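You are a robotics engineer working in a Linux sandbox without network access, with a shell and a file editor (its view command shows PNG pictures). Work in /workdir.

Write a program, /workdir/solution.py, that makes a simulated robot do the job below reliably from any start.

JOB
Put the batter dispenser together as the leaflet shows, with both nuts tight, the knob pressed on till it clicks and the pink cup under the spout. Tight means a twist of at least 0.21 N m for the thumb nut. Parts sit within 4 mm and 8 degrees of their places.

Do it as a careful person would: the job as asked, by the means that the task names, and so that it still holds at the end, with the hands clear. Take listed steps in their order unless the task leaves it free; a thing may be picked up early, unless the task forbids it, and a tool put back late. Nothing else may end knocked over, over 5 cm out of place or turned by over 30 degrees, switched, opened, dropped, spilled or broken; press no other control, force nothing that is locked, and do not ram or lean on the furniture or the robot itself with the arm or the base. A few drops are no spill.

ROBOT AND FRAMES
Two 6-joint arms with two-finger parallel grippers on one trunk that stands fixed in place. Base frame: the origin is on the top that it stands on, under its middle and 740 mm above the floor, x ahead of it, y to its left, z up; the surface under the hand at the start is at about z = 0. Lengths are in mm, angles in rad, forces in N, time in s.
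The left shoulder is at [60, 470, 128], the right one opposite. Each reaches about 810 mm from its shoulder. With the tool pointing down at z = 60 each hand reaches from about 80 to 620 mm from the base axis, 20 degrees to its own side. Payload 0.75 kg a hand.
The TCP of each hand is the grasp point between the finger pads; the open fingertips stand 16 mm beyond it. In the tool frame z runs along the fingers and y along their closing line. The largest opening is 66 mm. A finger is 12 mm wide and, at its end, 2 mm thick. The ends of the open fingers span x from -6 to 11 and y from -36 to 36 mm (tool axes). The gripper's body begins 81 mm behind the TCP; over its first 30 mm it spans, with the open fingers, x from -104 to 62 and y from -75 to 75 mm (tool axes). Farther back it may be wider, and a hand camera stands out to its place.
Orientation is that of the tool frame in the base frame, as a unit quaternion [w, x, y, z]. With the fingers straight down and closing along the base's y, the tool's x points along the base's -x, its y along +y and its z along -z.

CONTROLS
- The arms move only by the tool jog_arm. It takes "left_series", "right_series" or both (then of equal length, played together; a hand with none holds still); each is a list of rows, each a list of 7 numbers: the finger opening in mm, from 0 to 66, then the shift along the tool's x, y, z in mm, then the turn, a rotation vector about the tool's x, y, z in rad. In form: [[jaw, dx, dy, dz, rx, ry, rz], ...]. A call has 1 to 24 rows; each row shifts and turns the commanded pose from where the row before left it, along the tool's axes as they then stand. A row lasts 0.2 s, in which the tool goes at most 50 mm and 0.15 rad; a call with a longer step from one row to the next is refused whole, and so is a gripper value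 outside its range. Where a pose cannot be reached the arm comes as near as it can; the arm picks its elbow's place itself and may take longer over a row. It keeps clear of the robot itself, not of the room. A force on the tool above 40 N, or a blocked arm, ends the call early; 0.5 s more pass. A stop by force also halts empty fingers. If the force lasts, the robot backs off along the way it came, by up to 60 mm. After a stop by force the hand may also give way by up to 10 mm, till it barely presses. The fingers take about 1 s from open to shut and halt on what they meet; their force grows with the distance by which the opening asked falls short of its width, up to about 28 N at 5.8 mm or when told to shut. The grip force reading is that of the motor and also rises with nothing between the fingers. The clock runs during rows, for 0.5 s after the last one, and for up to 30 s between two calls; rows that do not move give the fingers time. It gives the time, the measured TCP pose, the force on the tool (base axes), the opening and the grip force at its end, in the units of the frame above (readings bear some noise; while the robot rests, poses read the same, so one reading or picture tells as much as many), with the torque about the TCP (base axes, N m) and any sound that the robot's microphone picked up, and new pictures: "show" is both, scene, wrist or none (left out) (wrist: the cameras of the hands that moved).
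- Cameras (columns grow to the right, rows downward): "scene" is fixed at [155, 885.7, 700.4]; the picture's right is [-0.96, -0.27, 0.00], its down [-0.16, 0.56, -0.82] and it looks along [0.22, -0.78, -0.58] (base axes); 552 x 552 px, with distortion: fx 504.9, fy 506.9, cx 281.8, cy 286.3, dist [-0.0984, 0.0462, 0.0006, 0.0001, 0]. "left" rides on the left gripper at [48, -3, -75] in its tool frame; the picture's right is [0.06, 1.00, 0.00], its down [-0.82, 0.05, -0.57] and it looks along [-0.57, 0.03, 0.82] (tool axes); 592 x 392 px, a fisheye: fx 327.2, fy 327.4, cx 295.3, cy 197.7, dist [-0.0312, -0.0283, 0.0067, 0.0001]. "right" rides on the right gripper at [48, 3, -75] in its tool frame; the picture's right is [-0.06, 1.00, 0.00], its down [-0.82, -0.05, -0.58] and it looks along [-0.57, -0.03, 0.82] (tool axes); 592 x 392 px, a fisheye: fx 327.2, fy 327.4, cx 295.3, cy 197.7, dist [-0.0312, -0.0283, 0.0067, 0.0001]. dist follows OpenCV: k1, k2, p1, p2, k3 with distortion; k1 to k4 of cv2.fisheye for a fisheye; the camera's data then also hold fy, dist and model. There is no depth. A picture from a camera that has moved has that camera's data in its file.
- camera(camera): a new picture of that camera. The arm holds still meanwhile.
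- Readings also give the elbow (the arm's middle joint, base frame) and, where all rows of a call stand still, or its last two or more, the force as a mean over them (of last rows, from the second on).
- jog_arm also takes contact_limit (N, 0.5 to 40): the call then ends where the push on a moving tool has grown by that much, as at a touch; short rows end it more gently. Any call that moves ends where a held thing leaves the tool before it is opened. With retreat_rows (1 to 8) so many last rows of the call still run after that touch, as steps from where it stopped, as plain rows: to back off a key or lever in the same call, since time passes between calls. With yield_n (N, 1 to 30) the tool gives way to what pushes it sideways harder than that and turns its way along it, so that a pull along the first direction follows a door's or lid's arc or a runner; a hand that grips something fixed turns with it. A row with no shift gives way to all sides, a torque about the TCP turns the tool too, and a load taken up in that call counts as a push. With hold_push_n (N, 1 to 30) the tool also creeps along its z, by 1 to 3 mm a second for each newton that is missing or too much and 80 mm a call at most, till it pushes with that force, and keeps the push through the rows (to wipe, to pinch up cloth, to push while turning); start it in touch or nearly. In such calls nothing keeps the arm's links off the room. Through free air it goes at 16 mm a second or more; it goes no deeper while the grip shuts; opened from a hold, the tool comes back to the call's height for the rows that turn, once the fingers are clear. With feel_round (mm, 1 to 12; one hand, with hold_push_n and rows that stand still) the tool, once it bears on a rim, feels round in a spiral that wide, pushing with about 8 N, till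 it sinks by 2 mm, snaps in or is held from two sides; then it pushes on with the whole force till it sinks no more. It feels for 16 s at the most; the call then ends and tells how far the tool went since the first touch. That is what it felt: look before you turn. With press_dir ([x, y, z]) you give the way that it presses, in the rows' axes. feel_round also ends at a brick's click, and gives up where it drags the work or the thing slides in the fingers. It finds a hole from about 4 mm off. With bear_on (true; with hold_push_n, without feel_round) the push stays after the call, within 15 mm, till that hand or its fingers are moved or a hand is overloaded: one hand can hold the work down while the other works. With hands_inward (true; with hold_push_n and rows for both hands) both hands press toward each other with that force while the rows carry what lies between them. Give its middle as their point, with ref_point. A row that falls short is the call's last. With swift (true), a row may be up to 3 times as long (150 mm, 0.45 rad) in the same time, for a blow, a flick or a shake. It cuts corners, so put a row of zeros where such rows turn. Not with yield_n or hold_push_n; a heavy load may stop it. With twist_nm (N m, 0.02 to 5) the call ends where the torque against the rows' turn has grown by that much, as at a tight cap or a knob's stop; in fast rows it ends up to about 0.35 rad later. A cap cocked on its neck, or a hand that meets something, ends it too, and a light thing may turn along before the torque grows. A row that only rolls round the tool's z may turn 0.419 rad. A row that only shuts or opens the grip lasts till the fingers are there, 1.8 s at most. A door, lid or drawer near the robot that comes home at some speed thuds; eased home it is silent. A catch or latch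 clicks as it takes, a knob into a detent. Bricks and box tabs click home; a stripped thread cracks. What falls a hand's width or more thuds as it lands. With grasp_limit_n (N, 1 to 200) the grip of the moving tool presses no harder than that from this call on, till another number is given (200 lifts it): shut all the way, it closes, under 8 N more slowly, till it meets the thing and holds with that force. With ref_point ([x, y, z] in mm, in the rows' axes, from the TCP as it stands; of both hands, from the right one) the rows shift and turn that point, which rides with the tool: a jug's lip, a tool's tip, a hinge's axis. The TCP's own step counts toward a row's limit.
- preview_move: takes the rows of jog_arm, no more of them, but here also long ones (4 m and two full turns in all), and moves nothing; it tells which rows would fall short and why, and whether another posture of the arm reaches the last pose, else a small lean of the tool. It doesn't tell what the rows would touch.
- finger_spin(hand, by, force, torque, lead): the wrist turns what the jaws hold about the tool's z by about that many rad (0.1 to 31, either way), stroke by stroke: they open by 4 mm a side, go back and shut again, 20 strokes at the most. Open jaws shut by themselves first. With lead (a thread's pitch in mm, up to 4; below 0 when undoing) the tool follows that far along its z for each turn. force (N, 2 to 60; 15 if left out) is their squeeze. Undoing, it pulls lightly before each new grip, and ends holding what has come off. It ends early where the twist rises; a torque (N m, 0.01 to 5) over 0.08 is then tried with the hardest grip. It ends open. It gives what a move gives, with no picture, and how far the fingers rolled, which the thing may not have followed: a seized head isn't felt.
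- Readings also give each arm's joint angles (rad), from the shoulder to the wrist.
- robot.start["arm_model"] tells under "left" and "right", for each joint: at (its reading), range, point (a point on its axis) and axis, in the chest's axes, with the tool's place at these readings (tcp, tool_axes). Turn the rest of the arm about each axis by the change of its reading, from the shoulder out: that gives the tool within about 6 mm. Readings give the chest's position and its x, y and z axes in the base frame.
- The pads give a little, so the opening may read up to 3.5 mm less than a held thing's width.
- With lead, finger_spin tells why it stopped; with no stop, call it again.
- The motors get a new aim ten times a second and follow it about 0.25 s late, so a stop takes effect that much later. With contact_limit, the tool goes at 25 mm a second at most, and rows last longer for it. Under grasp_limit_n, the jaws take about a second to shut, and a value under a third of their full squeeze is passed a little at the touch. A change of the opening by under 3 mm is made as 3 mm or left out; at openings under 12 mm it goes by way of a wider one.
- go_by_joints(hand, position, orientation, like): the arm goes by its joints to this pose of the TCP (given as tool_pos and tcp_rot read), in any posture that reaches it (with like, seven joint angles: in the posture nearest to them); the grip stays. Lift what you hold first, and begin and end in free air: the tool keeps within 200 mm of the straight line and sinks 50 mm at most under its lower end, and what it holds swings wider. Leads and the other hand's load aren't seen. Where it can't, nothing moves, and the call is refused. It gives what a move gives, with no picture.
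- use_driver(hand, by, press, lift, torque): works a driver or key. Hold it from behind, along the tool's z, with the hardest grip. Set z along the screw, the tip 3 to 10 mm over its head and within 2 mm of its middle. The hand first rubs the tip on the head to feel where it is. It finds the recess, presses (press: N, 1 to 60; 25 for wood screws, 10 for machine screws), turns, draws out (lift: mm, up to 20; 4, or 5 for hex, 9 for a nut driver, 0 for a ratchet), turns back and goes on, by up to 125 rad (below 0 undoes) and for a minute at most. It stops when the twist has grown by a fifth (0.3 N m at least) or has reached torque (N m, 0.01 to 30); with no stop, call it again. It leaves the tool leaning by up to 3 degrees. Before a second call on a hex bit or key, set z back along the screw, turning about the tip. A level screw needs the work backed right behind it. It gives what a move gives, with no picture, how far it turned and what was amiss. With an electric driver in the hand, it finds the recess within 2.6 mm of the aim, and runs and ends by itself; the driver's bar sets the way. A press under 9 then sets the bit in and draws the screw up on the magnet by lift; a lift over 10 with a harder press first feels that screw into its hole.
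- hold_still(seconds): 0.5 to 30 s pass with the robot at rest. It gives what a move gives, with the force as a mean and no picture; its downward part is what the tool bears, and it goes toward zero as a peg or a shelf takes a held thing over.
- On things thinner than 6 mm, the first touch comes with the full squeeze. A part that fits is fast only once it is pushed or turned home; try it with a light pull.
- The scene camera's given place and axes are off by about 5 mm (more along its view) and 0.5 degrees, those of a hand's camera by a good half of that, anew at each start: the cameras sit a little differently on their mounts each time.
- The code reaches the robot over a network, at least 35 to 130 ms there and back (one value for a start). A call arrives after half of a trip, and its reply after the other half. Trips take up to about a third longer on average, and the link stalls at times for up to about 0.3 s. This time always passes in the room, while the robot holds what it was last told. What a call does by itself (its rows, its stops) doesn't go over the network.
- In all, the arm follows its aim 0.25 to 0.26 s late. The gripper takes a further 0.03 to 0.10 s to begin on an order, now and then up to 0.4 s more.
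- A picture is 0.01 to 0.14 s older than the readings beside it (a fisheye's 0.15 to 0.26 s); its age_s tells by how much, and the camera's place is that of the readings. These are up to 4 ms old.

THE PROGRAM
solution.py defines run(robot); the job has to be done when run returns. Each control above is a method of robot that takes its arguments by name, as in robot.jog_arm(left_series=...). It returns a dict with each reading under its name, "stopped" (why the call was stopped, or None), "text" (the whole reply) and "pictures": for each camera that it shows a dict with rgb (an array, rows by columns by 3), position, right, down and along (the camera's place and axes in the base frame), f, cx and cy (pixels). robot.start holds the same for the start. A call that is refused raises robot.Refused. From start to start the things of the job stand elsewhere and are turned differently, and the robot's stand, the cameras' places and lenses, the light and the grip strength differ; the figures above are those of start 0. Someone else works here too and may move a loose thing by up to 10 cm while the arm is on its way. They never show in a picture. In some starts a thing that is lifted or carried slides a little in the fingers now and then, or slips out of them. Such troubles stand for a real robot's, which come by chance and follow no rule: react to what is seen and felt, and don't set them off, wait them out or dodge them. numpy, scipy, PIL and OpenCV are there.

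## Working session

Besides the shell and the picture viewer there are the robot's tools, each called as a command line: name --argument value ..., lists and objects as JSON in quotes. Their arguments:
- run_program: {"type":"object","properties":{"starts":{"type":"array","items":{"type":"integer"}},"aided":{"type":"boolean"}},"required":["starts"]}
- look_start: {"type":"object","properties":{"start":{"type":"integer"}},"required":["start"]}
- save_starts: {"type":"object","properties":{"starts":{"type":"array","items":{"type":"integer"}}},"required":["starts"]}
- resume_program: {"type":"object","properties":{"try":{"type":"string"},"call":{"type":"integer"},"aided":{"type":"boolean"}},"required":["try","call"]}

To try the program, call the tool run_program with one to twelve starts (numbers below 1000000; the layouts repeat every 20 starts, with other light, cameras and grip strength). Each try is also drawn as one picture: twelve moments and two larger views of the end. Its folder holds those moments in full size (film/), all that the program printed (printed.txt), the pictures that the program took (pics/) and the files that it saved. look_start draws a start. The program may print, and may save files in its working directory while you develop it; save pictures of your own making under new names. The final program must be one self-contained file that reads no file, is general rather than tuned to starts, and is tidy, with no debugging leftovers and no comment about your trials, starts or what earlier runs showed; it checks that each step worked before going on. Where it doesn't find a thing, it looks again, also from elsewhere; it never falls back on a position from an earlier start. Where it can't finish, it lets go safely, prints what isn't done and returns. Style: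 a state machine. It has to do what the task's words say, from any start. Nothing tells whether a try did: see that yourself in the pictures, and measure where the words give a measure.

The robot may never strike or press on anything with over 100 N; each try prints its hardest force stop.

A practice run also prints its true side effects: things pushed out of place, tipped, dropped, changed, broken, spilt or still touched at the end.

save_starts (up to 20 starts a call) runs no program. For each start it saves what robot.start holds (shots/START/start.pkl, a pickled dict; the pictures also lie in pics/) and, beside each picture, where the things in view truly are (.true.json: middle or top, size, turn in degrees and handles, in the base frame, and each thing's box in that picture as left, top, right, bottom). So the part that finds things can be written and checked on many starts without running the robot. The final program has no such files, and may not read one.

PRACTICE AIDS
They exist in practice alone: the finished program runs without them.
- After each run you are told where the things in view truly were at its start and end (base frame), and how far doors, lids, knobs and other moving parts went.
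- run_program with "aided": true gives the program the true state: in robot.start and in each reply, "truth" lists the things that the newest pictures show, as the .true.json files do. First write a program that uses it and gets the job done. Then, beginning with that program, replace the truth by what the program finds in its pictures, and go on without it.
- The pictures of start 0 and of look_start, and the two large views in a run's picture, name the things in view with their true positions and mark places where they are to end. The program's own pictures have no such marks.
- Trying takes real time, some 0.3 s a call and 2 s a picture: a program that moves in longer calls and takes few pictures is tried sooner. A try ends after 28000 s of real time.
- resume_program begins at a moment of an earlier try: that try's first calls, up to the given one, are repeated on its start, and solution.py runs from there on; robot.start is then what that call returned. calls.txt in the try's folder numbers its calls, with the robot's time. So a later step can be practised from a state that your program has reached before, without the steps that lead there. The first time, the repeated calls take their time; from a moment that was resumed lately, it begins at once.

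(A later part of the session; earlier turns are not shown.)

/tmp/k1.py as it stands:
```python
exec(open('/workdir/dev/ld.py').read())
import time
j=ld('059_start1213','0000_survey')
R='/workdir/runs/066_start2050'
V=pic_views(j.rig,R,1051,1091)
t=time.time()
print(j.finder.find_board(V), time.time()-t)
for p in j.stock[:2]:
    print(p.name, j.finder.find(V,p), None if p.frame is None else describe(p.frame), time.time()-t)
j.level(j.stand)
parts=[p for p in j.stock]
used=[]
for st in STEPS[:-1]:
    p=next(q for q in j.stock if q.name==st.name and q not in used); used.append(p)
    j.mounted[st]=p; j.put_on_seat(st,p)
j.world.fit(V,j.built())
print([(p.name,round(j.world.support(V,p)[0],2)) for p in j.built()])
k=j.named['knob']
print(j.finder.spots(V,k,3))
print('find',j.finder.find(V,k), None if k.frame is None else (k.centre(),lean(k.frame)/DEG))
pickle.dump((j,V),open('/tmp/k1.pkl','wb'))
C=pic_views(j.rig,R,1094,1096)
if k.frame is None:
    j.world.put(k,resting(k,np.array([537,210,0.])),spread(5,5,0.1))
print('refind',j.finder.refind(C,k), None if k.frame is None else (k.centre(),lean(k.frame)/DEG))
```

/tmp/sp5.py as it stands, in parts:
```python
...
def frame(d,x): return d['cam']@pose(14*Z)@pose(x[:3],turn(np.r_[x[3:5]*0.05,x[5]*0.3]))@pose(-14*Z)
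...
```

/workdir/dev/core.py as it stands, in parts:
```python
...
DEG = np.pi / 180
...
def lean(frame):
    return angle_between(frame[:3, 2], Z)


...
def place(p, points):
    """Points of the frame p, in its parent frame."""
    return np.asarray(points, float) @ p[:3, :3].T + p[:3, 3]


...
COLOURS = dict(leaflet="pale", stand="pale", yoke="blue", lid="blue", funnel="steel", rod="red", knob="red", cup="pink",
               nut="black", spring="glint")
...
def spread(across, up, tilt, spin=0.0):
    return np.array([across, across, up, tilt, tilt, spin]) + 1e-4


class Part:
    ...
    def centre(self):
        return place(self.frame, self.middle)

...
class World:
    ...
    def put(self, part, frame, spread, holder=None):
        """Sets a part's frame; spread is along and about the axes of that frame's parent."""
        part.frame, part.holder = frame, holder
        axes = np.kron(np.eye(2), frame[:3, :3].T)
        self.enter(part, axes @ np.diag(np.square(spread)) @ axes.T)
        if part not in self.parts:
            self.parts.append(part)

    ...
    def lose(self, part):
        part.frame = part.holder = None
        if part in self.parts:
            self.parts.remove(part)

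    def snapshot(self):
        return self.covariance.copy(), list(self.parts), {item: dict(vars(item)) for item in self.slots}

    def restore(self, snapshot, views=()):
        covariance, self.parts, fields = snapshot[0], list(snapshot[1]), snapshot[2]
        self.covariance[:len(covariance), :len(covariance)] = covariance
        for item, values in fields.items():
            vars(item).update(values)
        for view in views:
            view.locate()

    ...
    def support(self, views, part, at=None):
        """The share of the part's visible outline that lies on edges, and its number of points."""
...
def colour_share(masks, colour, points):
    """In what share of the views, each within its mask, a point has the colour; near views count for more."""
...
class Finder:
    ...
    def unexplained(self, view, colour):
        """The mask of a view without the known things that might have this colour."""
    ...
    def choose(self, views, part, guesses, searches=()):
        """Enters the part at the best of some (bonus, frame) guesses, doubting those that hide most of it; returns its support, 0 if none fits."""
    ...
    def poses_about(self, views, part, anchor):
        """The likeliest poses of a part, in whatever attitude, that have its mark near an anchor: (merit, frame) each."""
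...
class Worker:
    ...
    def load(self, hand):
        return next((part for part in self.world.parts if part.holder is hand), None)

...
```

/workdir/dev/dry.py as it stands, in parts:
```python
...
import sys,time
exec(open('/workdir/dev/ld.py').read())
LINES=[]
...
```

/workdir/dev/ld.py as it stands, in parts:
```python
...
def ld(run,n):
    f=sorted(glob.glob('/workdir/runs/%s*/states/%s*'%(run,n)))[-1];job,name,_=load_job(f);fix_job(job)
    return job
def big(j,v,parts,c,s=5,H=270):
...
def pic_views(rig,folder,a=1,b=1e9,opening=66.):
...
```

```bash
cd /workdir; cat src/80_plans.py; cat src/75_space.py
```

```text
# ------------------------------------------------------------------------------ plans

APPROACH, HOVER, LIFT, STRAY, MOST_EFFORT = 45.0, 16.0, 40.0, 8.0, 24000
ANY_PITCH = (0, 15, 30, 45, 60, 75, 90, 105, 120, 135, 145)
LYING = dict(knob=[90], nut=[38, 90], cup=[78], funnel=[66], spring=[90], rod=[90], yoke=[0])

# A hold is the tool's pose in the part's frame. Spin turns the part's goal about its axis.
Plan = collections.namedtuple("Plan", "cost hand grip hold spin", defaults=[np.eye(4)])


def hold_at(grip, pitch, side=1, heading=0.0):
    rotation = facing(heading, pitch)
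    point = np.array(grip.point, float) * [1, side, 1]
    position = point - rotation @ [2 * abs(np.sin(pitch)), 0, grip.depth]
    lowest = place(pose(position, rotation), [(-3, 0, FINGERTIP), (8, 0, FINGERTIP)])[:, 2].min()
    return pose(position + Z * max(grip.low - lowest, 0) * (abs(pitch) < 1.3), rotation)


def holds(grip, pitches):
    if grip.on_ends:
        return [(np.pi / 2, hold_at(grip, np.pi / 2) @ pose(0 * Z, turn(Z * sense * np.pi / 2))) for sense in (1, -1) if pitches]
    signed = sorted({sign * pitch for pitch in pitches for sign in (1, -1)}, key=abs)
    return [(pitch * DEG, hold_at(grip, pitch * DEG, side)) for pitch in signed for side in ((1, -1) if grip.point[1] else (1,))]


def gape(grip):
    return min(WIDEST, grip.width + 24)


def release_gape(grip):
    return min(WIDEST, grip.width + 16)


def backed(tool, distance):
    return tool @ pose(-distance * Z)


def righted(frame):
    """The frame spun about its z so that its y lies level."""
    level = frame[2, :3]
    return frame @ pose(0 * Z, turn(Z * np.arctan2(level[1], level[0])))


def ends(part, frame):
    """The frames that fit a part in this pose: either end of a lying spring can be its foot."""
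    if part.name == "spring" and lean(frame) > 60 * DEG:
        return [frame, righted(turned(frame, turn(Z * np.pi), place(frame, part.middle)))]
    return [frame]


def resting(part, spot, rotation=np.eye(3)):
    """The pose in which a part with this rotation lies on a spot."""
    frame = pose(spot - rotation @ part.middle, rotation)
    return shifted(frame, Z * (spot[2] - place(frame, part.skin)[:, 2].min()))


class Planner:
    """Chooses grasps, routes and viewpoints from what the world model holds."""

    def __init__(self, rig, board):
        self.rig, self.world, self.board = rig, rig.world, board
        self.dice, self.whim, self.effort = np.random.default_rng(0), 0.0, 0

    def skins(self, skip=()):
        return [place(part.pose_at(self.rig.postures()), part.skin) for part in self.world.parts if part not in skip]

    def space(self, hand, opening=None, skip=(), alone=False, extra=()):
        held = [part for part in self.world.parts if part.holder is hand]
        obstacles, other = self.skins(held + list(skip)) + list(extra), self.rig.other(hand)
        if not alone:
            obstacles.append(arm_skin(other.links(other.joints), other.opening))
        load = place(held[0].frame, held[0].skin) if held and held[0] not in skip else None
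        return Space(hand, self.board, obstacles, hand.opening if opening is None else opening, load)

    def count_effort(self):
        """Bounds a search; during a long one, a call now and then keeps the link to the robot alive."""
        self.effort += 1
        if self.effort > MOST_EFFORT:
            raise Trouble("the search for a plan takes too long")
        if self.effort % 4000 == 0:
            self.rig.robot.hold_still(seconds=0.5)

    def best(self, space, options, margins):
        """Of (key, tool poses) options, the most comfortable one with room: (cost, key), or None."""
        self.count_effort()
        ranked = []
        for key, tools in options:
            costs = [min(map(discomfort, space.hand.postures(tool, margin=0.08)), default=np.inf) for tool in (tools[0], tools[-1])]
            ranked.append((np.mean(costs), key, tools))
        found = []
        for cost, key, tools in sorted(ranked, key=lambda option: option[0]):
            if cost > min([total for total, _ in found], default=50):
                break
            path = space.along(tools, margins)
            if path:
                found.append((cost + 0.05 * max(12 - space.gap(path[0]), 0) + 0.1 * max(3 - space.gap(path[-1]), 0), key))
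        return min(found, key=lambda option: option[0], default=None)

    def pick_up(self, space, part, at, hold, most):
        """The best turn of a hold about the part's axis for taking it, raised by most at most: (cost, hold), or None."""
        for rise in np.linspace(0, most, 1 + int(np.ceil(most / 3))):
            options = []
            for spin in part.spins():
                tool = shifted(at @ spin @ hold, rise * Z)
                if tool[2, 2] < -0.15 and abs(tool[2, 1]) < 0.5 and space.hand.postures(shifted(tool, LIFT * Z)):
                    options.append((inverse(at) @ tool, [backed(tool, APPROACH), backed(tool, APPROACH / 2), tool]))
            found = self.best(space, options, (7, 2, 1.5))
            if found or not options:
                return found and (found[0] + 0.05 * rise, found[1])
        return None

    def set_down(self, space, part, mouth, seat, hold):
        """The best spin of a part's goal for bringing it there: (cost, spin), or None."""
        options = []
        for spin in part.spins():
            first, last = mouth @ spin @ hold, seat @ spin @ hold
            if last[2, 2] < 0.05 and abs(last[2, 1]) < 0.5:
                options.append((spin, [shifted(first, HOVER * Z), blend(first, last, 0.5), backed(last, APPROACH), last]))
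        return self.best(space, options, (6, 2, 7, 1.5))

    def picks(self, part, at, pitches=None):
        """The plans for taking a part from a pose, the best first, but for a whim; with no pitches given, those that are fit to mount it."""
        found = []
        for hand, (rank, grip) in itertools.product(self.rig.hands, enumerate(GRIPS[part.name])):
            space = self.space(hand, gape(grip), [part], True, [place(at, part.skin)])
            for pitch, hold in holds(grip, pitches or grip.pitches):
                pick = self.pick_up(space, part, at, hold, grip.rise)
                if pick:
                    cost = pick[0] + 0.5 * pitch ** 2 + 0.3 * (pitch < 0) + rank + self.whim * self.dice.random()
                    found.append(Plan(cost, hand, grip, pick[1]))
        return sorted(found, key=lambda pick: pick.cost)

    def transfer(self, part, picks, mouth, seat):
        """The best of the picks for bringing a part to a seat, or None."""
        plans, spaces = [], functools.cache(lambda hand, grip: self.space(hand, release_gape(grip), [part], True, [place(seat, part.skin)]))
        for pick in picks:
            put = all(plan.cost > pick.cost for plan in plans) and self.set_down(spaces(pick.hand, pick.grip), part, mouth, seat, pick.hold)
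            if put:
                plans.append(pick._replace(cost=pick.cost + put[0], spin=put[1]))
        return min(plans, key=lambda plan: plan.cost, default=None)

    def putting_by(self, part, picks, rest):
        return self.transfer(part, picks[:8], shifted(rest, (LIFT - HOVER) * Z), rest)

    def free_spots(self, part, near, rotation=np.eye(3), keep_off=()):
        """Places on the board, or on the table before it, where a part with this rotation has room round it, the nearest first."""
        grid = place(self.board.frame, np.array([(x, y, BOARD_TOP * (x > -BOARD_HALF[0])) for x in range(-275, 126, 25) for y in range(-325, 326, 25)]))
        shadows = grid[:, None] + (part.skin[::1 + len(part.skin) // 150] - part.middle) @ rotation.T
        x, y, _ = local(self.board.frame, shadows).T
        level = ((abs(x) < BOARD_HALF[0] - 14) & (abs(y) < BOARD_HALF[1] - 14)).all(0) | (x < -BOARD_HALF[0] - 34).all(0)
        points = np.vstack(self.skins([part, self.board]) + FIXTURES + list(keep_off)
                           + [place(self.board.frame, solid.skin(8)) for solid in self.board.solids[1:]])
        grid, room = grid[level], cKDTree(points[:, :2]).query(shadows[level][..., :2])[0].min(1)
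        order = np.argsort(norm(grid - near) - 2 * np.minimum(room, 75))
        return grid[order][room[order] > 26]

    def relay(self, part, picks, near, onward, keep_off=()):
        """A plan and a pose for standing a part on the board such that onward(pose) holds, if possible all round that pose too; or None."""
        fallback = None
        for spot in self.free_spots(part, near, keep_off=keep_off)[:30] if picks else ():
            rest = resting(part, spot)
            plan = self.putting_by(part, picks, rest)
            if plan and onward(rest):
                if all(onward(shifted(rest, STRAY * way)) for way in (X, Y, -X, -Y)):
                    return plan, rest
                fallback = fallback or (plan, rest)
        return fallback

    def lay_down(self, part, picks, near, onward):
        """A plan and a pose for laying a part on its side, or a little short of that, such that onward(pose on its side) holds; or None."""
        spots = functools.cache(lambda tilt, heading: self.free_spots(part, near, turn(Z * heading) @ turn(Y * tilt * DEG))[:30:3])
        for short, tilt, rank, heading in itertools.product((0, 10), LYING[part.name] if picks else (), range(10), np.arange(0, 360, 30) * DEG):
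            for spot in spots(tilt, heading)[rank:rank + 1]:
                lying, rest = [resting(part, spot, turn(Z * heading) @ turn(Y * (tilt + more) * DEG)) for more in (0, short)]
                plan = self.putting_by(part, picks, rest)
                if plan and onward(lying):
                    return plan, rest
        return None

    def clear_share(self, hand, eye, focus, parts, radius):
        """How much of the parts' outlines near the focus an eye would see."""
        shares, postures = [], self.rig.postures()
        for part in parts:
            points = part.outline(part.pose_at(postures), eye, 0.02)[0]
            points = points[norm(points - focus) < radius]
            if len(points):
                shares.append(self.world.in_sight(hand, eye, points, part, postures, self.rig.openings()).mean())
        return (min(shares) + np.mean(shares)) / 2 if shares else 1.0

    def viewpoint(self, hand, focus, parts, avoid=(), distances=(165, 210, 280), slopes=(12, 25, 40, 60), radius=30.0):
        """A posture whose camera sees much of the parts near the focus, from a new side: (score, posture)."""
        space, options = self.space(hand, WIDEST), []
        for heading, slope, distance in itertools.product(np.arange(0, 360, 20) * DEG, slopes, distances):
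            rotation = facing(heading, (55 - slope) * DEG)
            sight = rotation @ hand.mount[:3, 2]
            tool = pose(focus - distance * sight - rotation @ hand.mount[:3, 3], rotation)
            joints = min(hand.postures(tool, margin=0.1), key=discomfort, default=None)
            if joints is not None and joints[2] > 0.4 and abs(joints[4]) > 0.25:
                fresh = min([norm(np.cross(sight, unit(focus - eye))) for eye in avoid], default=1)
                merit = (0.25 + fresh) * min(distances) / distance * np.exp(-0.15 * discomfort(joints) - 0.002 * abs(slope - slopes[1]))
                options.append((merit, joints, focus - distance * sight))
        found = []
        for merit, joints, eye in sorted(options, key=lambda option: -option[0]):
            if len(found) > 24 or merit < max([score for score, _ in found], default=0):
                break
            if space.gap(joints) > 30:
                found.append((merit * self.clear_share(hand, eye, focus, parts, radius), joints))
        return max(found, key=lambda option: option[0], default=(0, None))


# ------------------------------------------------------------------------- free space

ROOMY, TALLEST, CEILING = 50.0, 215.0, 680.0
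FIXTURES = [tube(0, radius, height, (x, y, 0)).skin(20) for x, y, radius, height in
            ((60, 470, 105, 25), (60, -470, 105, 25), (60, 470, 65, 120), (60, -470, 65, 120), (0, 0, 60, 90))]
FIXTURES.append(place(pose(70 * Z, turn(-0.33 * Y)), tube(0, 45, 700, 0 * Z).skin(25)))
BOX_EDGES = HAND_BODY[2].skin(20)


def ground(board, points, edge=0.0):
    """Height of the board or the table; before the board is found, of all that may stand there."""
    if board.frame is None:
        return np.where(abs(points[:, 1]) < 420, TALLEST, 90.0) * (points[:, 0] > 130)
    return BOARD_TOP * (abs(local(board.frame, points)[:, :2]) < BOARD_HALF + edge).all(1)


def clutter(board, points):
    """Height of the clutter beside the board, and of the wall behind it."""
    x, y, _ = (0 * points if board.frame is None else local(board.frame, points)).T
    return np.where(x > 380, CEILING, np.where(y < -420, 90.0, -ROOMY))


def discomfort(joints):
    """Grows toward the joints' limits and the postures in which the arm moves badly."""
    ends = np.minimum(joints - JOINT_RANGE[:, 0], JOINT_RANGE[:, 1] - joints)
    near = np.r_[0.35 - ends, 0.75 - joints[2], joints[2] - 2.2, 0.6 - abs(joints[4])].clip(0)
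    return 0.3 * abs(joints[3]) + 0.12 * abs(joints[5]) + 8 * near @ near


class Space:
    """What one arm, with its load, has to keep clear of."""

    def __init__(self, hand, board, obstacles, opening, load=None):
        self.hand, self.board, self.fingers = hand, board, finger_hulls(round(opening))
        points = np.vstack(FIXTURES + obstacles)
        self.points = points[points[:, 2] > ground(board, points, -2) + 1.5]
        sparse = self.points[::5]
        self.sparse = sparse[norm(sparse[:, :2] - hand.shoulder()[:2]) > 110]
        self.corners = np.vstack([hull.corners for hull in self.fingers + HAND_BODY])
        self.spare = np.where(self.corners[:, 2] < -60, 5.0, 0.0)
        self.load = None if load is None else cKDTree(load)
        if load is not None:
            self.corners = np.vstack([self.corners, load[::7]])
            self.spare = np.pad(self.spare, (0, len(load[::7])))
        self.low, self.high = self.corners.min(0) - ROOMY, self.corners.max(0) + ROOMY

    def clearances(self, joints):
        """The clearances of the room, the arm itself and the things in this posture, one by one and the cheapest first."""
        frames = self.hand.links(joints)
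        shoulder, elbow, wrist = [frame[:3, 3] for frame in frames[1:4]]
        corners, near = place(frames[6], self.corners), local(frames[6], self.points)
        for height in (ground, clutter):
            yield (corners[:, 2] - height(self.board, corners) - self.spare).min()
        yield min(CEILING - max(corners[:, 2].max(), elbow[2]), 4 * (norm((wrist - shoulder)[:2]) - 138))
        yield min(5 * (segment_gap(place(frames[6], BOX_EDGES), elbow, wrist).min() - 28), segment_gap(corners, shoulder, elbow).min() - LINK_RADII[0])
        yield min(segment_gap(self.sparse, a, b).min() - radius for a, b, radius in zip((shoulder, elbow), (elbow, wrist), LINK_RADII))
        near = near[((near > self.low) & (near < self.high)).all(1)]
        for hulls, spare in ((self.fingers, 0), (HAND_BODY, 5)):
            yield min(hull.gap(near).min() for hull in hulls) - spare if len(near) else ROOMY
        yield self.load.query(near, distance_upper_bound=ROOMY)[0].min() - 2 if self.load and len(near) else ROOMY

    def gap(self, joints, allowances=itertools.repeat(0)):
        """The least that the clearances have beyond their allowances, up to ROOMY; or the first one that falls far short."""
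        least = ROOMY
        for clearance, allowance in zip(self.clearances(joints), allowances):
            least = min(least, clearance - allowance)
            if least < -10:
                break
        return least

    def along(self, tools, margins):
        """Postures through the tool poses that keep their margins, or None."""
        path, like = [], None
        for tool in tools:
            options = self.hand.postures(tool, margin=0.08)
            joints = min(options, key=discomfort if like is None else functools.partial(travel, like), default=None)
            if joints is None or joints[2] < 0.35 or abs(joints[4]) < 0.25 or (path and abs(joints - like).max() > 0.6):
                return None
            path, like = path + [joints], joints
        return path if all(self.gap(joints) > margin for joints, margin in zip(path, np.broadcast_to(margins, len(path)))) else None

    def route(self, start, goal):
        """Waypoints to the goal, if need be by way of the home posture; or None."""
        route, home = self.search(start, goal, 24, 0.08) or self.search(start, goal, 14, 0.03), self.hand.home
        if route is None and min(travel(start, home), travel(goal, home)) > 40 and self.gap(home) > 14:
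            legs = self.route(start, home), self.route(home, goal)
            route = legs[0] + legs[1] if all(legs) else None
        return route

    def search(self, start, goal, margin, widening):
        """Waypoints that keep the margin, which shrinks only toward ends that lie nearer to things; or None.
        A clearance that is lacking at an end is excused near that end alone, and excuses no other."""
        ends = np.array([start, goal])
        gaps = np.array([list(self.clearances(end)) for end in ends]) - 1.5
        gaps = np.minimum(gaps, gaps.min(1, keepdims=True).clip(2))

        def spare(joints):
            ways = travel(ends, joints)[:, None]
            return self.gap(joints, (gaps.clip(0) + (gaps + 0.15 * ways).clip(max=0) + widening * ways).min(0).clip(max=margin))

        def passable(a, b):
            share, length = 0.0, travel(a, b) + 1e-6
            while share < 1:
                room = spare(a + (b - a) * share)
                if room < 0:
                    return False
                share += max(room, 9) / length
            return True

        if passable(start, goal):
            return [goal]
        dice, nodes = np.random.default_rng(0), [start, goal, self.hand.home, *self.hand.trail]
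        for end, rise in itertools.product((start, goal), (40, 90, 160)):
            tool = self.hand.tool(end)
            ways = [Z, -tool[:3, 2]] + [unit(aside + Z / 2) for aside in (X, Y, -X, -Y) if rise < 100]
            ways = [self.hand.posture_near(shifted(tool, way * rise), end) for way in ways]
            nodes += [joints for joints in ways + [end - np.eye(6)[1] * rise / 400] if joints is not None]
        verdicts = {}
        for spread in (0.15, 0.3, 0.45):
            nodes += [start + (goal - start) * dice.random() + dice.normal([0, -spread, 0, 0, 0, 0], spread) for _ in range(24)]
            inside = [(joints > JOINT_RANGE[:, 0] + 0.1).all() and (joints < JOINT_RANGE[:, 1] - 0.1).all() for joints in nodes]
            usable = np.array([i < 2 or (inside[i] and spare(joints) >= 0) for i, joints in enumerate(nodes)])
            lengths = (travel(np.array(nodes)[:, None], np.array(nodes)) + 60) * np.outer(usable, usable)
            for _ in range(150):
                for edge in [edge for edge, good in verdicts.items() if not good]:
                    lengths[edge] = 0
                before, chain = shortest_path(lengths, indices=0, return_predecessors=True)[1], [1]
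                while chain[0] > 0:
                    chain.insert(0, before[chain[0]])
                if chain[0] < 0:
                    break
                for edge in zip(chain, chain[1:]):
                    if edge not in verdicts:
                        verdicts[edge] = passable(nodes[edge[0]], nodes[edge[1]])
                    if not verdicts[edge]:
                        break
                else:
                    return [nodes[i] for i in chain[1:]]
        return None
```

```bash
cd /workdir; sed -i 's/for p in j.stock\[:2\]:/for p in j.stock[1::-1]:/' /tmp/k1.py; OMP_NUM_THREADS=1 timeout 400 python3 /tmp/k1.py 2>&1 | tail -40
```

```text
   board [373.8  29.9  -0. ] [-0.   0.   0.5] deg (np.float64(0.7397737162750218), 4596)
True 2.9793643951416016
      leaflet bonus 0.08 support 0.93 694 [695.7 328.7  94.7] tilt 29
      leaflet bonus 0.06 support 0.91 696 [695.6 327.5  95.5] tilt 29
      leaflet bonus 0.06 support 0.93 694 [696.1 327.1  94.9] tilt 29
      leaflet bonus 0.06 support 0.85 694 [692.6 329.7  97.8] tilt 28
      leaflet bonus 0.05 support 0.38 719 [681.9 319.9 107.5] tilt 27
leaflet True [551.1 327.1   6.5] [ 0.  29.5  0.8] deg 6.625240087509155
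      stand bonus 0.03 support 0.55 4505 [282.   25.7 108.6] tilt 0
      stand bonus 0.03 support 0.54 4506 [282.   26.1 108.4] tilt 0
      stand bonus 0.03 support 0.51 4501 [282.2  26.3 107.7] tilt 0
      stand bonus 0.03 support 0.53 4509 [281.6  24.5 108. ] tilt 0
      stand bonus 0.02 support 0.40 4541 [282.7  23.6 103.5] tilt 0
stand True [282.6  25.6  13.1] [-0.4 -0.2 90.3] deg 20.525054216384888
[('stand', np.float64(0.8)), ('cup', np.float64(0.55)), ('yoke', np.float64(0.82)), ('nut', np.float64(0.66)), ('nut', np.float64(0.8)), ('funnel', np.float64(0.77)), ('rod', np.float64(0.75)), ('spring', 0.0), ('lid', np.float64(0.86))]
[(np.float64(0.39817778826412786), array([538., 214.,   0.]))]
      knob bonus 0.04 support 0.59 486 [547.2 215.   14.7] tilt 31
      knob bonus 0.04 support 0.57 484 [547.3 215.4  15.5] tilt 39
      knob bonus 0.04 support 0.56 478 [547.6 215.3  15.1] tilt 38
      knob bonus 0.04 support 0.55 477 [547.6 215.8  17.7] tilt 60
      knob bonus 0.02 support 0.46 636 [543.2 216.5  23. ] tilt 172
find True (array([547.2, 215. ,  14.7]), np.float64(31.41731650706889))
      knob bonus 0.00 support 0.38 281 [545.7 216.7  17.1] tilt 34
      knob bonus 0.00 support 0.35 281 [545.  217.1  17.7] tilt 50
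      knob bonus 0.00 support 0.40 287 [544.8 217.2  17.7] tilt 48
      knob bonus 0.00 support 0.36 281 [545.  217.3  17.7] tilt 51
      knob bonus 0.00 support 0.34 277 [545.3 216.7  18.1] tilt 55
      knob bonus 0.00 support 0.32 285 [546.2 215.   15.8] tilt 34
refind False None
```

```bash
cd /workdir; cat > /tmp/k2.py <<'EOF'
exec(open('/workdir/dev/ld.py').read())
import time
j,V=pickle.load(open('/tmp/k1.pkl','rb'))
R='/workdir/runs/066_start2050'
k=j.named['knob']
f0=k.frame.copy()
for a,b in ((1094,1096),(1139,1141),(1043,1045)):
    C=pic_views(j.rig,R,a,b)
    j.world.put(k,f0,spread(3,3,.1))
    t=time.time()
    saved=j.world.snapshot()
    g=j.finder.poses_about(C,k,k.centre())
    print([(round(m,2),place(f,k.middle).round(),round(lean(f)/DEG)) for m,f in g],time.time()-t)
    print(j.finder.choose(C,k,[(0,f) for _,f in g],(4,)), None if k.frame is None else (k.centre(),k.frame[:3,2]),time.time()-t)
    if k.frame is not None:
        cv2.imwrite('/workdir/view/k_%d.png'%a,np.hstack([big(j,v,[k,j.named['leaflet'],j.board],k.centre(),4,220) for v in C]))
        if a==1094:
            pickle.dump((j,C),open('/tmp/k2.pkl','wb'))
    j.world.restore(saved,C)
EOF
OMP_NUM_THREADS=1 timeout 400 python3 /tmp/k2.py 2>&1 | tail -40
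```

```text
[(np.float64(0.29), array([554., 211.,   9.]), 147), (np.float64(0.37), array([557., 213.,   5.]), 139), (np.float64(0.38), array([557., 212.,   5.]), 139), (np.float64(0.2), array([554., 212.,  11.]), 69), (np.float64(0.17), array([561., 209.,   1.]), 60), (np.float64(0.18), array([551., 210.,  13.]), 145)] 1.5966341495513916
      knob bonus 0.00 support 0.40 221 [554.5 211.2   8.9] tilt 147
      knob bonus 0.00 support 0.40 214 [556.1 211.9   6. ] tilt 142
      knob bonus 0.00 support 0.40 217 [555.9 211.8   6.1] tilt 141
      knob bonus 0.00 support 0.42 260 [553.3 212.5  12.4] tilt 69
      knob bonus 0.00 support 0.44 142 [561.4 209.1   1.5] tilt 60
      knob bonus 0.00 support 0.36 267 [550.6 209.   13. ] tilt 143
0.0 None 2.1110103130340576
[(np.float64(0.46), array([544., 217.,  18.]), 49), (np.float64(0.31), array([552., 208.,  10.]), 142), (np.float64(0.46), array([544., 217.,  18.]), 47), (np.float64(0.34), array([557., 212.,   6.]), 144), (np.float64(0.35), array([557., 213.,   6.]), 139), (np.float64(0.17), array([554., 212.,  10.]), 69)] 1.621384859085083
      knob bonus 0.00 support 0.39 280 [544.4 216.7  18.4] tilt 49
      knob bonus 0.00 support 0.44 252 [551.7 208.6  10.9] tilt 146
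      knob bonus 0.00 support 0.44 278 [543.8 216.7  18.8] tilt 50
      knob bonus 0.00 support 0.50 196 [556.1 212.5   6.3] tilt 144
      knob bonus 0.00 support 0.36 220 [555.3 212.3   6.4] tilt 140
      knob bonus 0.00 support 0.37 264 [553.1 212.2   9.9] tilt 69
0.18 (array([556.1, 212.5,   6.3]), array([-0.5,  0.3, -0.8])) 2.116346597671509
[(np.float64(0.44), array([545., 217.,  18.]), 48), (np.float64(0.39), array([545., 217.,  19.]), 52), (np.float64(0.18), array([556., 213.,   8.]), 69), (np.float64(0.4), array([546., 217.,  19.]), 62), (np.float64(0.31), array([556., 211.,   8.]), 144), (np.float64(0.28), array([558., 208.,  11.]), 145)] 1.6054279804229736
      knob bonus 0.00 support 0.45 277 [545.  216.9  18.2] tilt 49
      knob bonus 0.00 support 0.44 277 [544.9 217.   18.4] tilt 51
      knob bonus 0.00 support 0.39 249 [554.7 212.5   9.3] tilt 68
      knob bonus 0.00 support 0.34 270 [546.7 216.5  19.3] tilt 63
      knob bonus 0.00 support 0.39 204 [556.5 211.9   7.8] tilt 147
      knob bonus 0.00 support 0.43 188 [558.  208.2  10.5] tilt 146
0.0 None 2.0860626697540283
```

```bash
cd /workdir; cat > /tmp/k2.py <<'EOF'
exec(open('/workdir/dev/ld.py').read())
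import time
j,V=pickle.load(open('/tmp/k1.pkl','rb'))
R='/workdir/runs/066_start2050'
k=j.named['knob']
f0=k.frame.copy()
def anchor_of(self,views,part,middle,reach,step):
    colour, steps, size = COLOURS[part.name], np.arange(-reach, reach+1, step), 12 if part.name == "rod" else part.reach
    grid = middle+np.stack(np.meshgrid(steps,steps,steps, indexing="ij"), -1)
    share = gaussian_filter(colour_share({view: self.unexplained(view, colour) for view in views}, colour, grid), size / 3/step)
    return grid.reshape(-1, 3)[share.argmax()],share.max()
for a,b in ((1094,1096),(1139,1141),(1043,1045)):
    C=pic_views(j.rig,R,a,b)
    j.world.put(k,f0,spread(3,3,.1))
    t=time.time()
    saved=j.world.snapshot()
    c=k.centre(); j.world.lose(k)
    an=anchor_of(j.finder,C,k,c,42,3.);print(an, [v.eye for v in C])
    g=j.finder.poses_about(C,k,an[0])
    print([(round(m,2),place(f,k.middle).round(),round(lean(f)/DEG)) for m,f in g],time.time()-t)
    print(j.finder.choose(C,k,[(0,f) for _,f in g],(4,)), None if k.frame is None else (k.centre(),k.frame[:3,2]),time.time()-t)
    if k.frame is not None:
        cv2.imwrite('/workdir/view/k_%d.png'%a,np.hstack([big(j,v,[k,j.named['leaflet'],j.board],k.centre(),4,220) for v in C]))
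        if a==1094:
            pickle.dump((j,C),open('/tmp/k2.pkl','wb'))
    j.world.restore(saved,C)
EOF
OMP_NUM_THREADS=1 timeout 400 python3 /tmp/k2.py 2>&1 | tail -40
```

```text
(array([589.2, 191. , -27.3]), np.float64(0.3848036621972858)) [array([399.5, 259. , 115.2]), array([430.2, 110.8, 113.5])]
[(np.float64(0.38), array([583., 196., -21.]), 39), (np.float64(0.37), array([595., 201., -18.]), 144), (np.float64(0.34), array([598., 196., -19.]), 146), (np.float64(0.3), array([590., 201., -26.]), 37), (np.float64(0.29), array([583., 177., -19.]), 153), (np.float64(0.46), array([578., 180., -17.]), 45)] 1.357834815979004
      knob bonus 0.00 support 0.54 82 [582.6 196.2 -21.6] tilt 36
      knob bonus 0.00 support 0.61 96 [595.2 201.1 -18.3] tilt 142
      knob bonus 0.00 support 0.62 77 [598.6 195.6 -18.8] tilt 140
      knob bonus 0.00 support 0.41 93 [588.3 200.8 -26.8] tilt 37
      knob bonus 0.00 support 0.40 126 [583.8 176.8 -19.4] tilt 151
      knob bonus 0.00 support 0.58 171 [576.1 179.7 -16.1] tilt 47
0.29458333333333336 (array([595.2, 201.1, -18.3]), array([-0.6,  0.1, -0.8])) 1.7793498039245605
(array([589.2, 191. , -27.3]), np.float64(0.3054664055996301)) [array([398.8, 257. , 118.6]), array([429.2, 110.1, 115.8])]
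[(np.float64(0.25), array([596., 197., -18.]), 151), (np.float64(0.38), array([590., 200., -13.]), 146), (np.float64(0.36), array([579., 196., -20.]), 48), (np.float64(0.3), array([583., 181., -25.]), 50), (np.float64(0.31), array([591., 198., -32.]), 50), (np.float64(0.06), array([587., 175., -15.]), 118)] 1.3862006664276123
      knob bonus 0.00 support 0.55 74 [595.3 197.2 -17.5] tilt 148
      knob bonus 0.00 support 0.53 105 [589.3 200.3 -14.3] tilt 142
      knob bonus 0.00 support 0.58 162 [579.4 195.9 -20.6] tilt 47
      knob bonus 0.00 support 0.39 152 [582.2 181.2 -24.2] tilt 51
      knob bonus 0.00 support 0.46 156 [591.1 197.2 -32.6] tilt 50
      knob bonus 0.00 support 0.39 82 [586.1 174.8 -14.2] tilt 118
0.26024691358024693 (array([579.4, 195.9, -20.6]), array([0.7, 0.1, 0.7])) 1.8204913139343262
(array([535.2, 209. ,  14.7]), np.float64(0.17885822552695754)) [array([393.5, 261.9, 109.9]), array([429.9, 110.8, 116.5])]
[(np.float64(0.3), array([532., 196.,  27.]), 137), (np.float64(0.34), array([541., 197.,  18.]), 132), (np.float64(0.16), array([540., 195.,  18.]), 60), (np.float64(0.3), array([538., 195.,  26.]), 146), (np.float64(0.35), array([544., 197.,  21.]), 146), (np.float64(0.37), array([543., 190.,  20.]), 141)] 1.6389448642730713
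      knob bonus 0.00 support 0.33 307 [531.7 196.3  26.5] tilt 135
      knob bonus 0.00 support 0.38 295 [540.7 197.4  19.1] tilt 135
      knob bonus 0.00 support 0.38 326 [540.3 195.   17.8] tilt 60
      knob bonus 0.00 support 0.33 346 [538.1 193.6  25.3] tilt 146
      knob bonus 0.00 support 0.44 331 [543.1 196.9  21.2] tilt 148
      knob bonus 0.00 support 0.41 270 [543.  189.9  20.9] tilt 142
0.0 None 2.1442573070526123
```

```bash
cd /workdir; cat > /tmp/k3.py <<'EOF'
exec(open('/workdir/dev/ld.py').read())
import time
j,V=pickle.load(open('/tmp/k1.pkl','rb'))
R='/workdir/runs/066_start2050'
k=j.named['knob']
C=pic_views(j.rig,R,1094,1096)
j.world.lose(k)
an=np.array([537,210,19.])
g=j.finder.poses_about(C,k,an)
print([(round(m,2),place(f,k.middle).round(),round(lean(f)/DEG)) for m,f in g])
print(j.finder.choose(C,k,[(0,f) for _,f in g],(4,)), None if k.frame is None else (k.centre(),k.frame[:3,2]))
if k.frame is None: j.world.put(k,max(g,key=lambda o:o[0])[1],spread(1,1,.1))
cv2.imwrite('/workdir/view/k_a.png',np.hstack([big(j,v,[k,j.named['leaflet'],j.board],k.centre(),4,260) for v in C]))
EOF
OMP_NUM_THREADS=1 timeout 400 python3 /tmp/k3.py 2>&1 | tail -40
```

```text
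[(np.float64(0.36), array([538., 195.,  25.]), 147), (np.float64(0.35), array([540., 196.,  20.]), 134), (np.float64(0.22), array([547., 215.,  18.]), 157), (np.float64(0.31), array([542., 198.,  19.]), 135), (np.float64(0.27), array([554., 203.,   9.]), 45), (np.float64(0.19), array([548., 204.,  18.]), 114)]
      knob bonus 0.00 support 0.39 295 [537.8 194.3  25.1] tilt 146
      knob bonus 0.00 support 0.44 279 [539.6 195.8  20.5] tilt 134
      knob bonus 0.00 support 0.35 353 [547.2 214.8  17.2] tilt 163
      knob bonus 0.00 support 0.31 335 [542.2 198.   18.6] tilt 138
      knob bonus 0.00 support 0.37 246 [554.3 203.8   8.9] tilt 47
      knob bonus 0.00 support 0.36 284 [548.1 204.8  18.3] tilt 115
0.0 None
```

View /workdir/view/k_a.png

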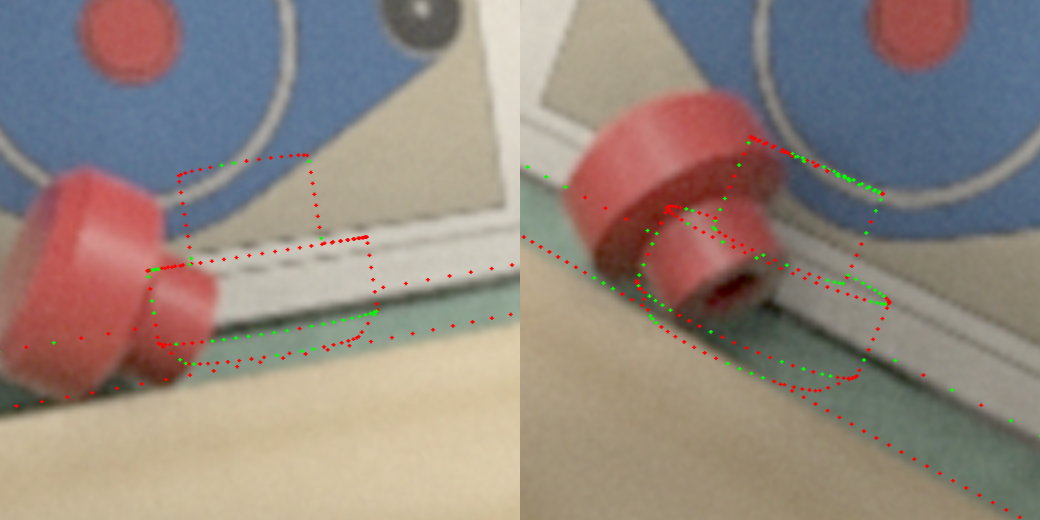

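```bash
cd /workdir; cat > /tmp/k2.py <<'EOF'
exec(open('/workdir/dev/ld.py').read())
import time
j,V=pickle.load(open('/tmp/k1.pkl','rb'))
R='/workdir/runs/066_start2050'
k=j.named['knob']
f0=k.frame.copy()
def anchor_of(self,views,part,middle,reach,step):
    colour, steps, size = COLOURS[part.name], np.arange(-reach, reach+1, step), 12 if part.name == "rod" else part.reach
    grid = middle+np.stack(np.meshgrid(steps,steps,steps, indexing="ij"), -1)
    share = gaussian_filter(colour_share({view: view.free for view in views}, colour, grid)*(grid[...,2]>0), size / 3/step)
    return grid.reshape(-1, 3)[share.argmax()],share.max()
for a,b in ((1094,1096),(1139,1141),(1043,1045)):
    C=pic_views(j.rig,R,a,b)
    j.world.put(k,f0,spread(3,3,.1))
    t=time.time()
    saved=j.world.snapshot()
    c=k.centre(); j.world.lose(k)
    print('board',j.world.support(C,j.board),j.world.support(C,j.named['leaflet']))
    an=anchor_of(j.finder,C,k,c,30,3.);print(an, [v.eye for v in C])
    g=j.finder.poses_about(C,k,an[0])
    print([(round(m,2),place(f,k.middle).round(),round(lean(f)/DEG)) for m,f in g],time.time()-t)
    print(j.finder.choose(C,k,[(0,f) for _,f in g],(4,)), None if k.frame is None else (k.centre(),k.frame[:3,2]),time.time()-t)
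    if k.frame is None: j.world.put(k,max(g,key=lambda o:o[0])[1],spread(1,1,.1))
    cv2.imwrite('/workdir/view/k_%d.png'%a,np.hstack([big(j,v,[k,j.named['leaflet'],j.board],k.centre(),4,220) for v in C]))
    if a==1094:
        pickle.dump((j,C),open('/tmp/k2.pkl','wb'))
    j.world.restore(saved,C)
cv2.imwrite('/workdir/view/k_a.png',np.vstack([cv2.imread('/workdir/view/k_%d.png'%a) for a in (1094,1139,1043)]))
EOF
OMP_NUM_THREADS=1 timeout 400 python3 /tmp/k2.py 2>&1 | tail -40
```

```text
board (np.float64(0.0728744939271255), 247) (np.float64(0.49612403100775193), 129)
(array([544.2, 218. ,  20.7]), np.float64(0.8457675277273815)) [array([399.5, 259. , 115.2]), array([430.2, 110.8, 113.5])]
[(np.float64(0.25), array([550., 214.,  12.]), 149), (np.float64(0.32), array([547., 199.,  17.]), 145), (np.float64(0.43), array([545., 217.,  17.]), 50), (np.float64(0.22), array([540., 211.,  26.]), 160), (np.float64(0.19), array([555., 213.,   8.]), 64), (np.float64(0.43), array([545., 217.,  18.]), 49)] 1.7019171714782715
      knob bonus 0.00 support 0.28 316 [549.5 214.8  12.9] tilt 150
      knob bonus 0.00 support 0.35 271 [546.9 198.6  17.2] tilt 143
      knob bonus 0.00 support 0.35 280 [545.1 217.2  17.6] tilt 50
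      knob bonus 0.00 support 0.30 357 [540.1 212.1  25.7] tilt 158
      knob bonus 0.00 support 0.39 265 [553.5 212.4   9.2] tilt 66
      knob bonus 0.00 support 0.37 281 [545.1 217.2  17.5] tilt 48
0.0 None 2.2077457904815674
board (np.float64(0.04365079365079365), 252) (np.float64(0.42857142857142855), 133)
(array([544.2, 218. ,  20.7]), np.float64(0.844138850201323)) [array([398.8, 257. , 118.6]), array([429.2, 110.1, 115.8])]
[(np.float64(0.19), array([553., 212.,  13.]), 173), (np.float64(0.18), array([552., 213.,   9.]), 67), (np.float64(0.44), array([545., 217.,  19.]), 59), (np.float64(0.27), array([550., 206.,  14.]), 142), (np.float64(0.22), array([537., 210.,  28.]), 161), (np.float64(0.44), array([545., 217.,  19.]), 54)] 1.6619751453399658
      knob bonus 0.00 support 0.31 281 [553.3 211.5  12.7] tilt 172
      knob bonus 0.00 support 0.35 261 [552.7 213.1   9.4] tilt 67
      knob bonus 0.00 support 0.39 279 [545.1 216.3  20.3] tilt 63
      knob bonus 0.00 support 0.38 294 [549.1 206.3  14.9] tilt 146
      knob bonus 0.00 support 0.35 365 [536.4 209.2  28.9] tilt 163
      knob bonus 0.00 support 0.37 278 [544.8 216.5  19.4] tilt 56
0.0 None 2.1467316150665283
board (np.float64(0.2979591836734694), 245) (np.float64(0.753968253968254), 126)
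(array([544.2, 215. ,  20.7]), np.float64(0.8379199899308825)) [array([393.5, 261.9, 109.9]), array([429.9, 110.8, 116.5])]
[(np.float64(0.23), array([543., 200.,  16.]), 130), (np.float64(0.21), array([553., 213.,  13.]), 70), (np.float64(0.25), array([555., 210.,   9.]), 146), (np.float64(0.33), array([543., 198.,  22.]), 150), (np.float64(0.26), array([557., 213.,   8.]), 152), (np.float64(0.38), array([547., 217.,  18.]), 63)] 1.5877046585083008
      knob bonus 0.00 support 0.32 266 [541.9 198.6  16.7] tilt 132
      knob bonus 0.00 support 0.40 279 [551.3 213.4  14.8] tilt 72
      knob bonus 0.00 support 0.37 222 [554.  209.3   8.8] tilt 146
      knob bonus 0.00 support 0.41 304 [542.5 197.3  21.6] tilt 147
      knob bonus 0.00 support 0.34 198 [557.2 212.8   7.3] tilt 151
      knob bonus 0.00 support 0.33 270 [546.9 216.7  18.9] tilt 63
0.0 None 2.037649154663086
```

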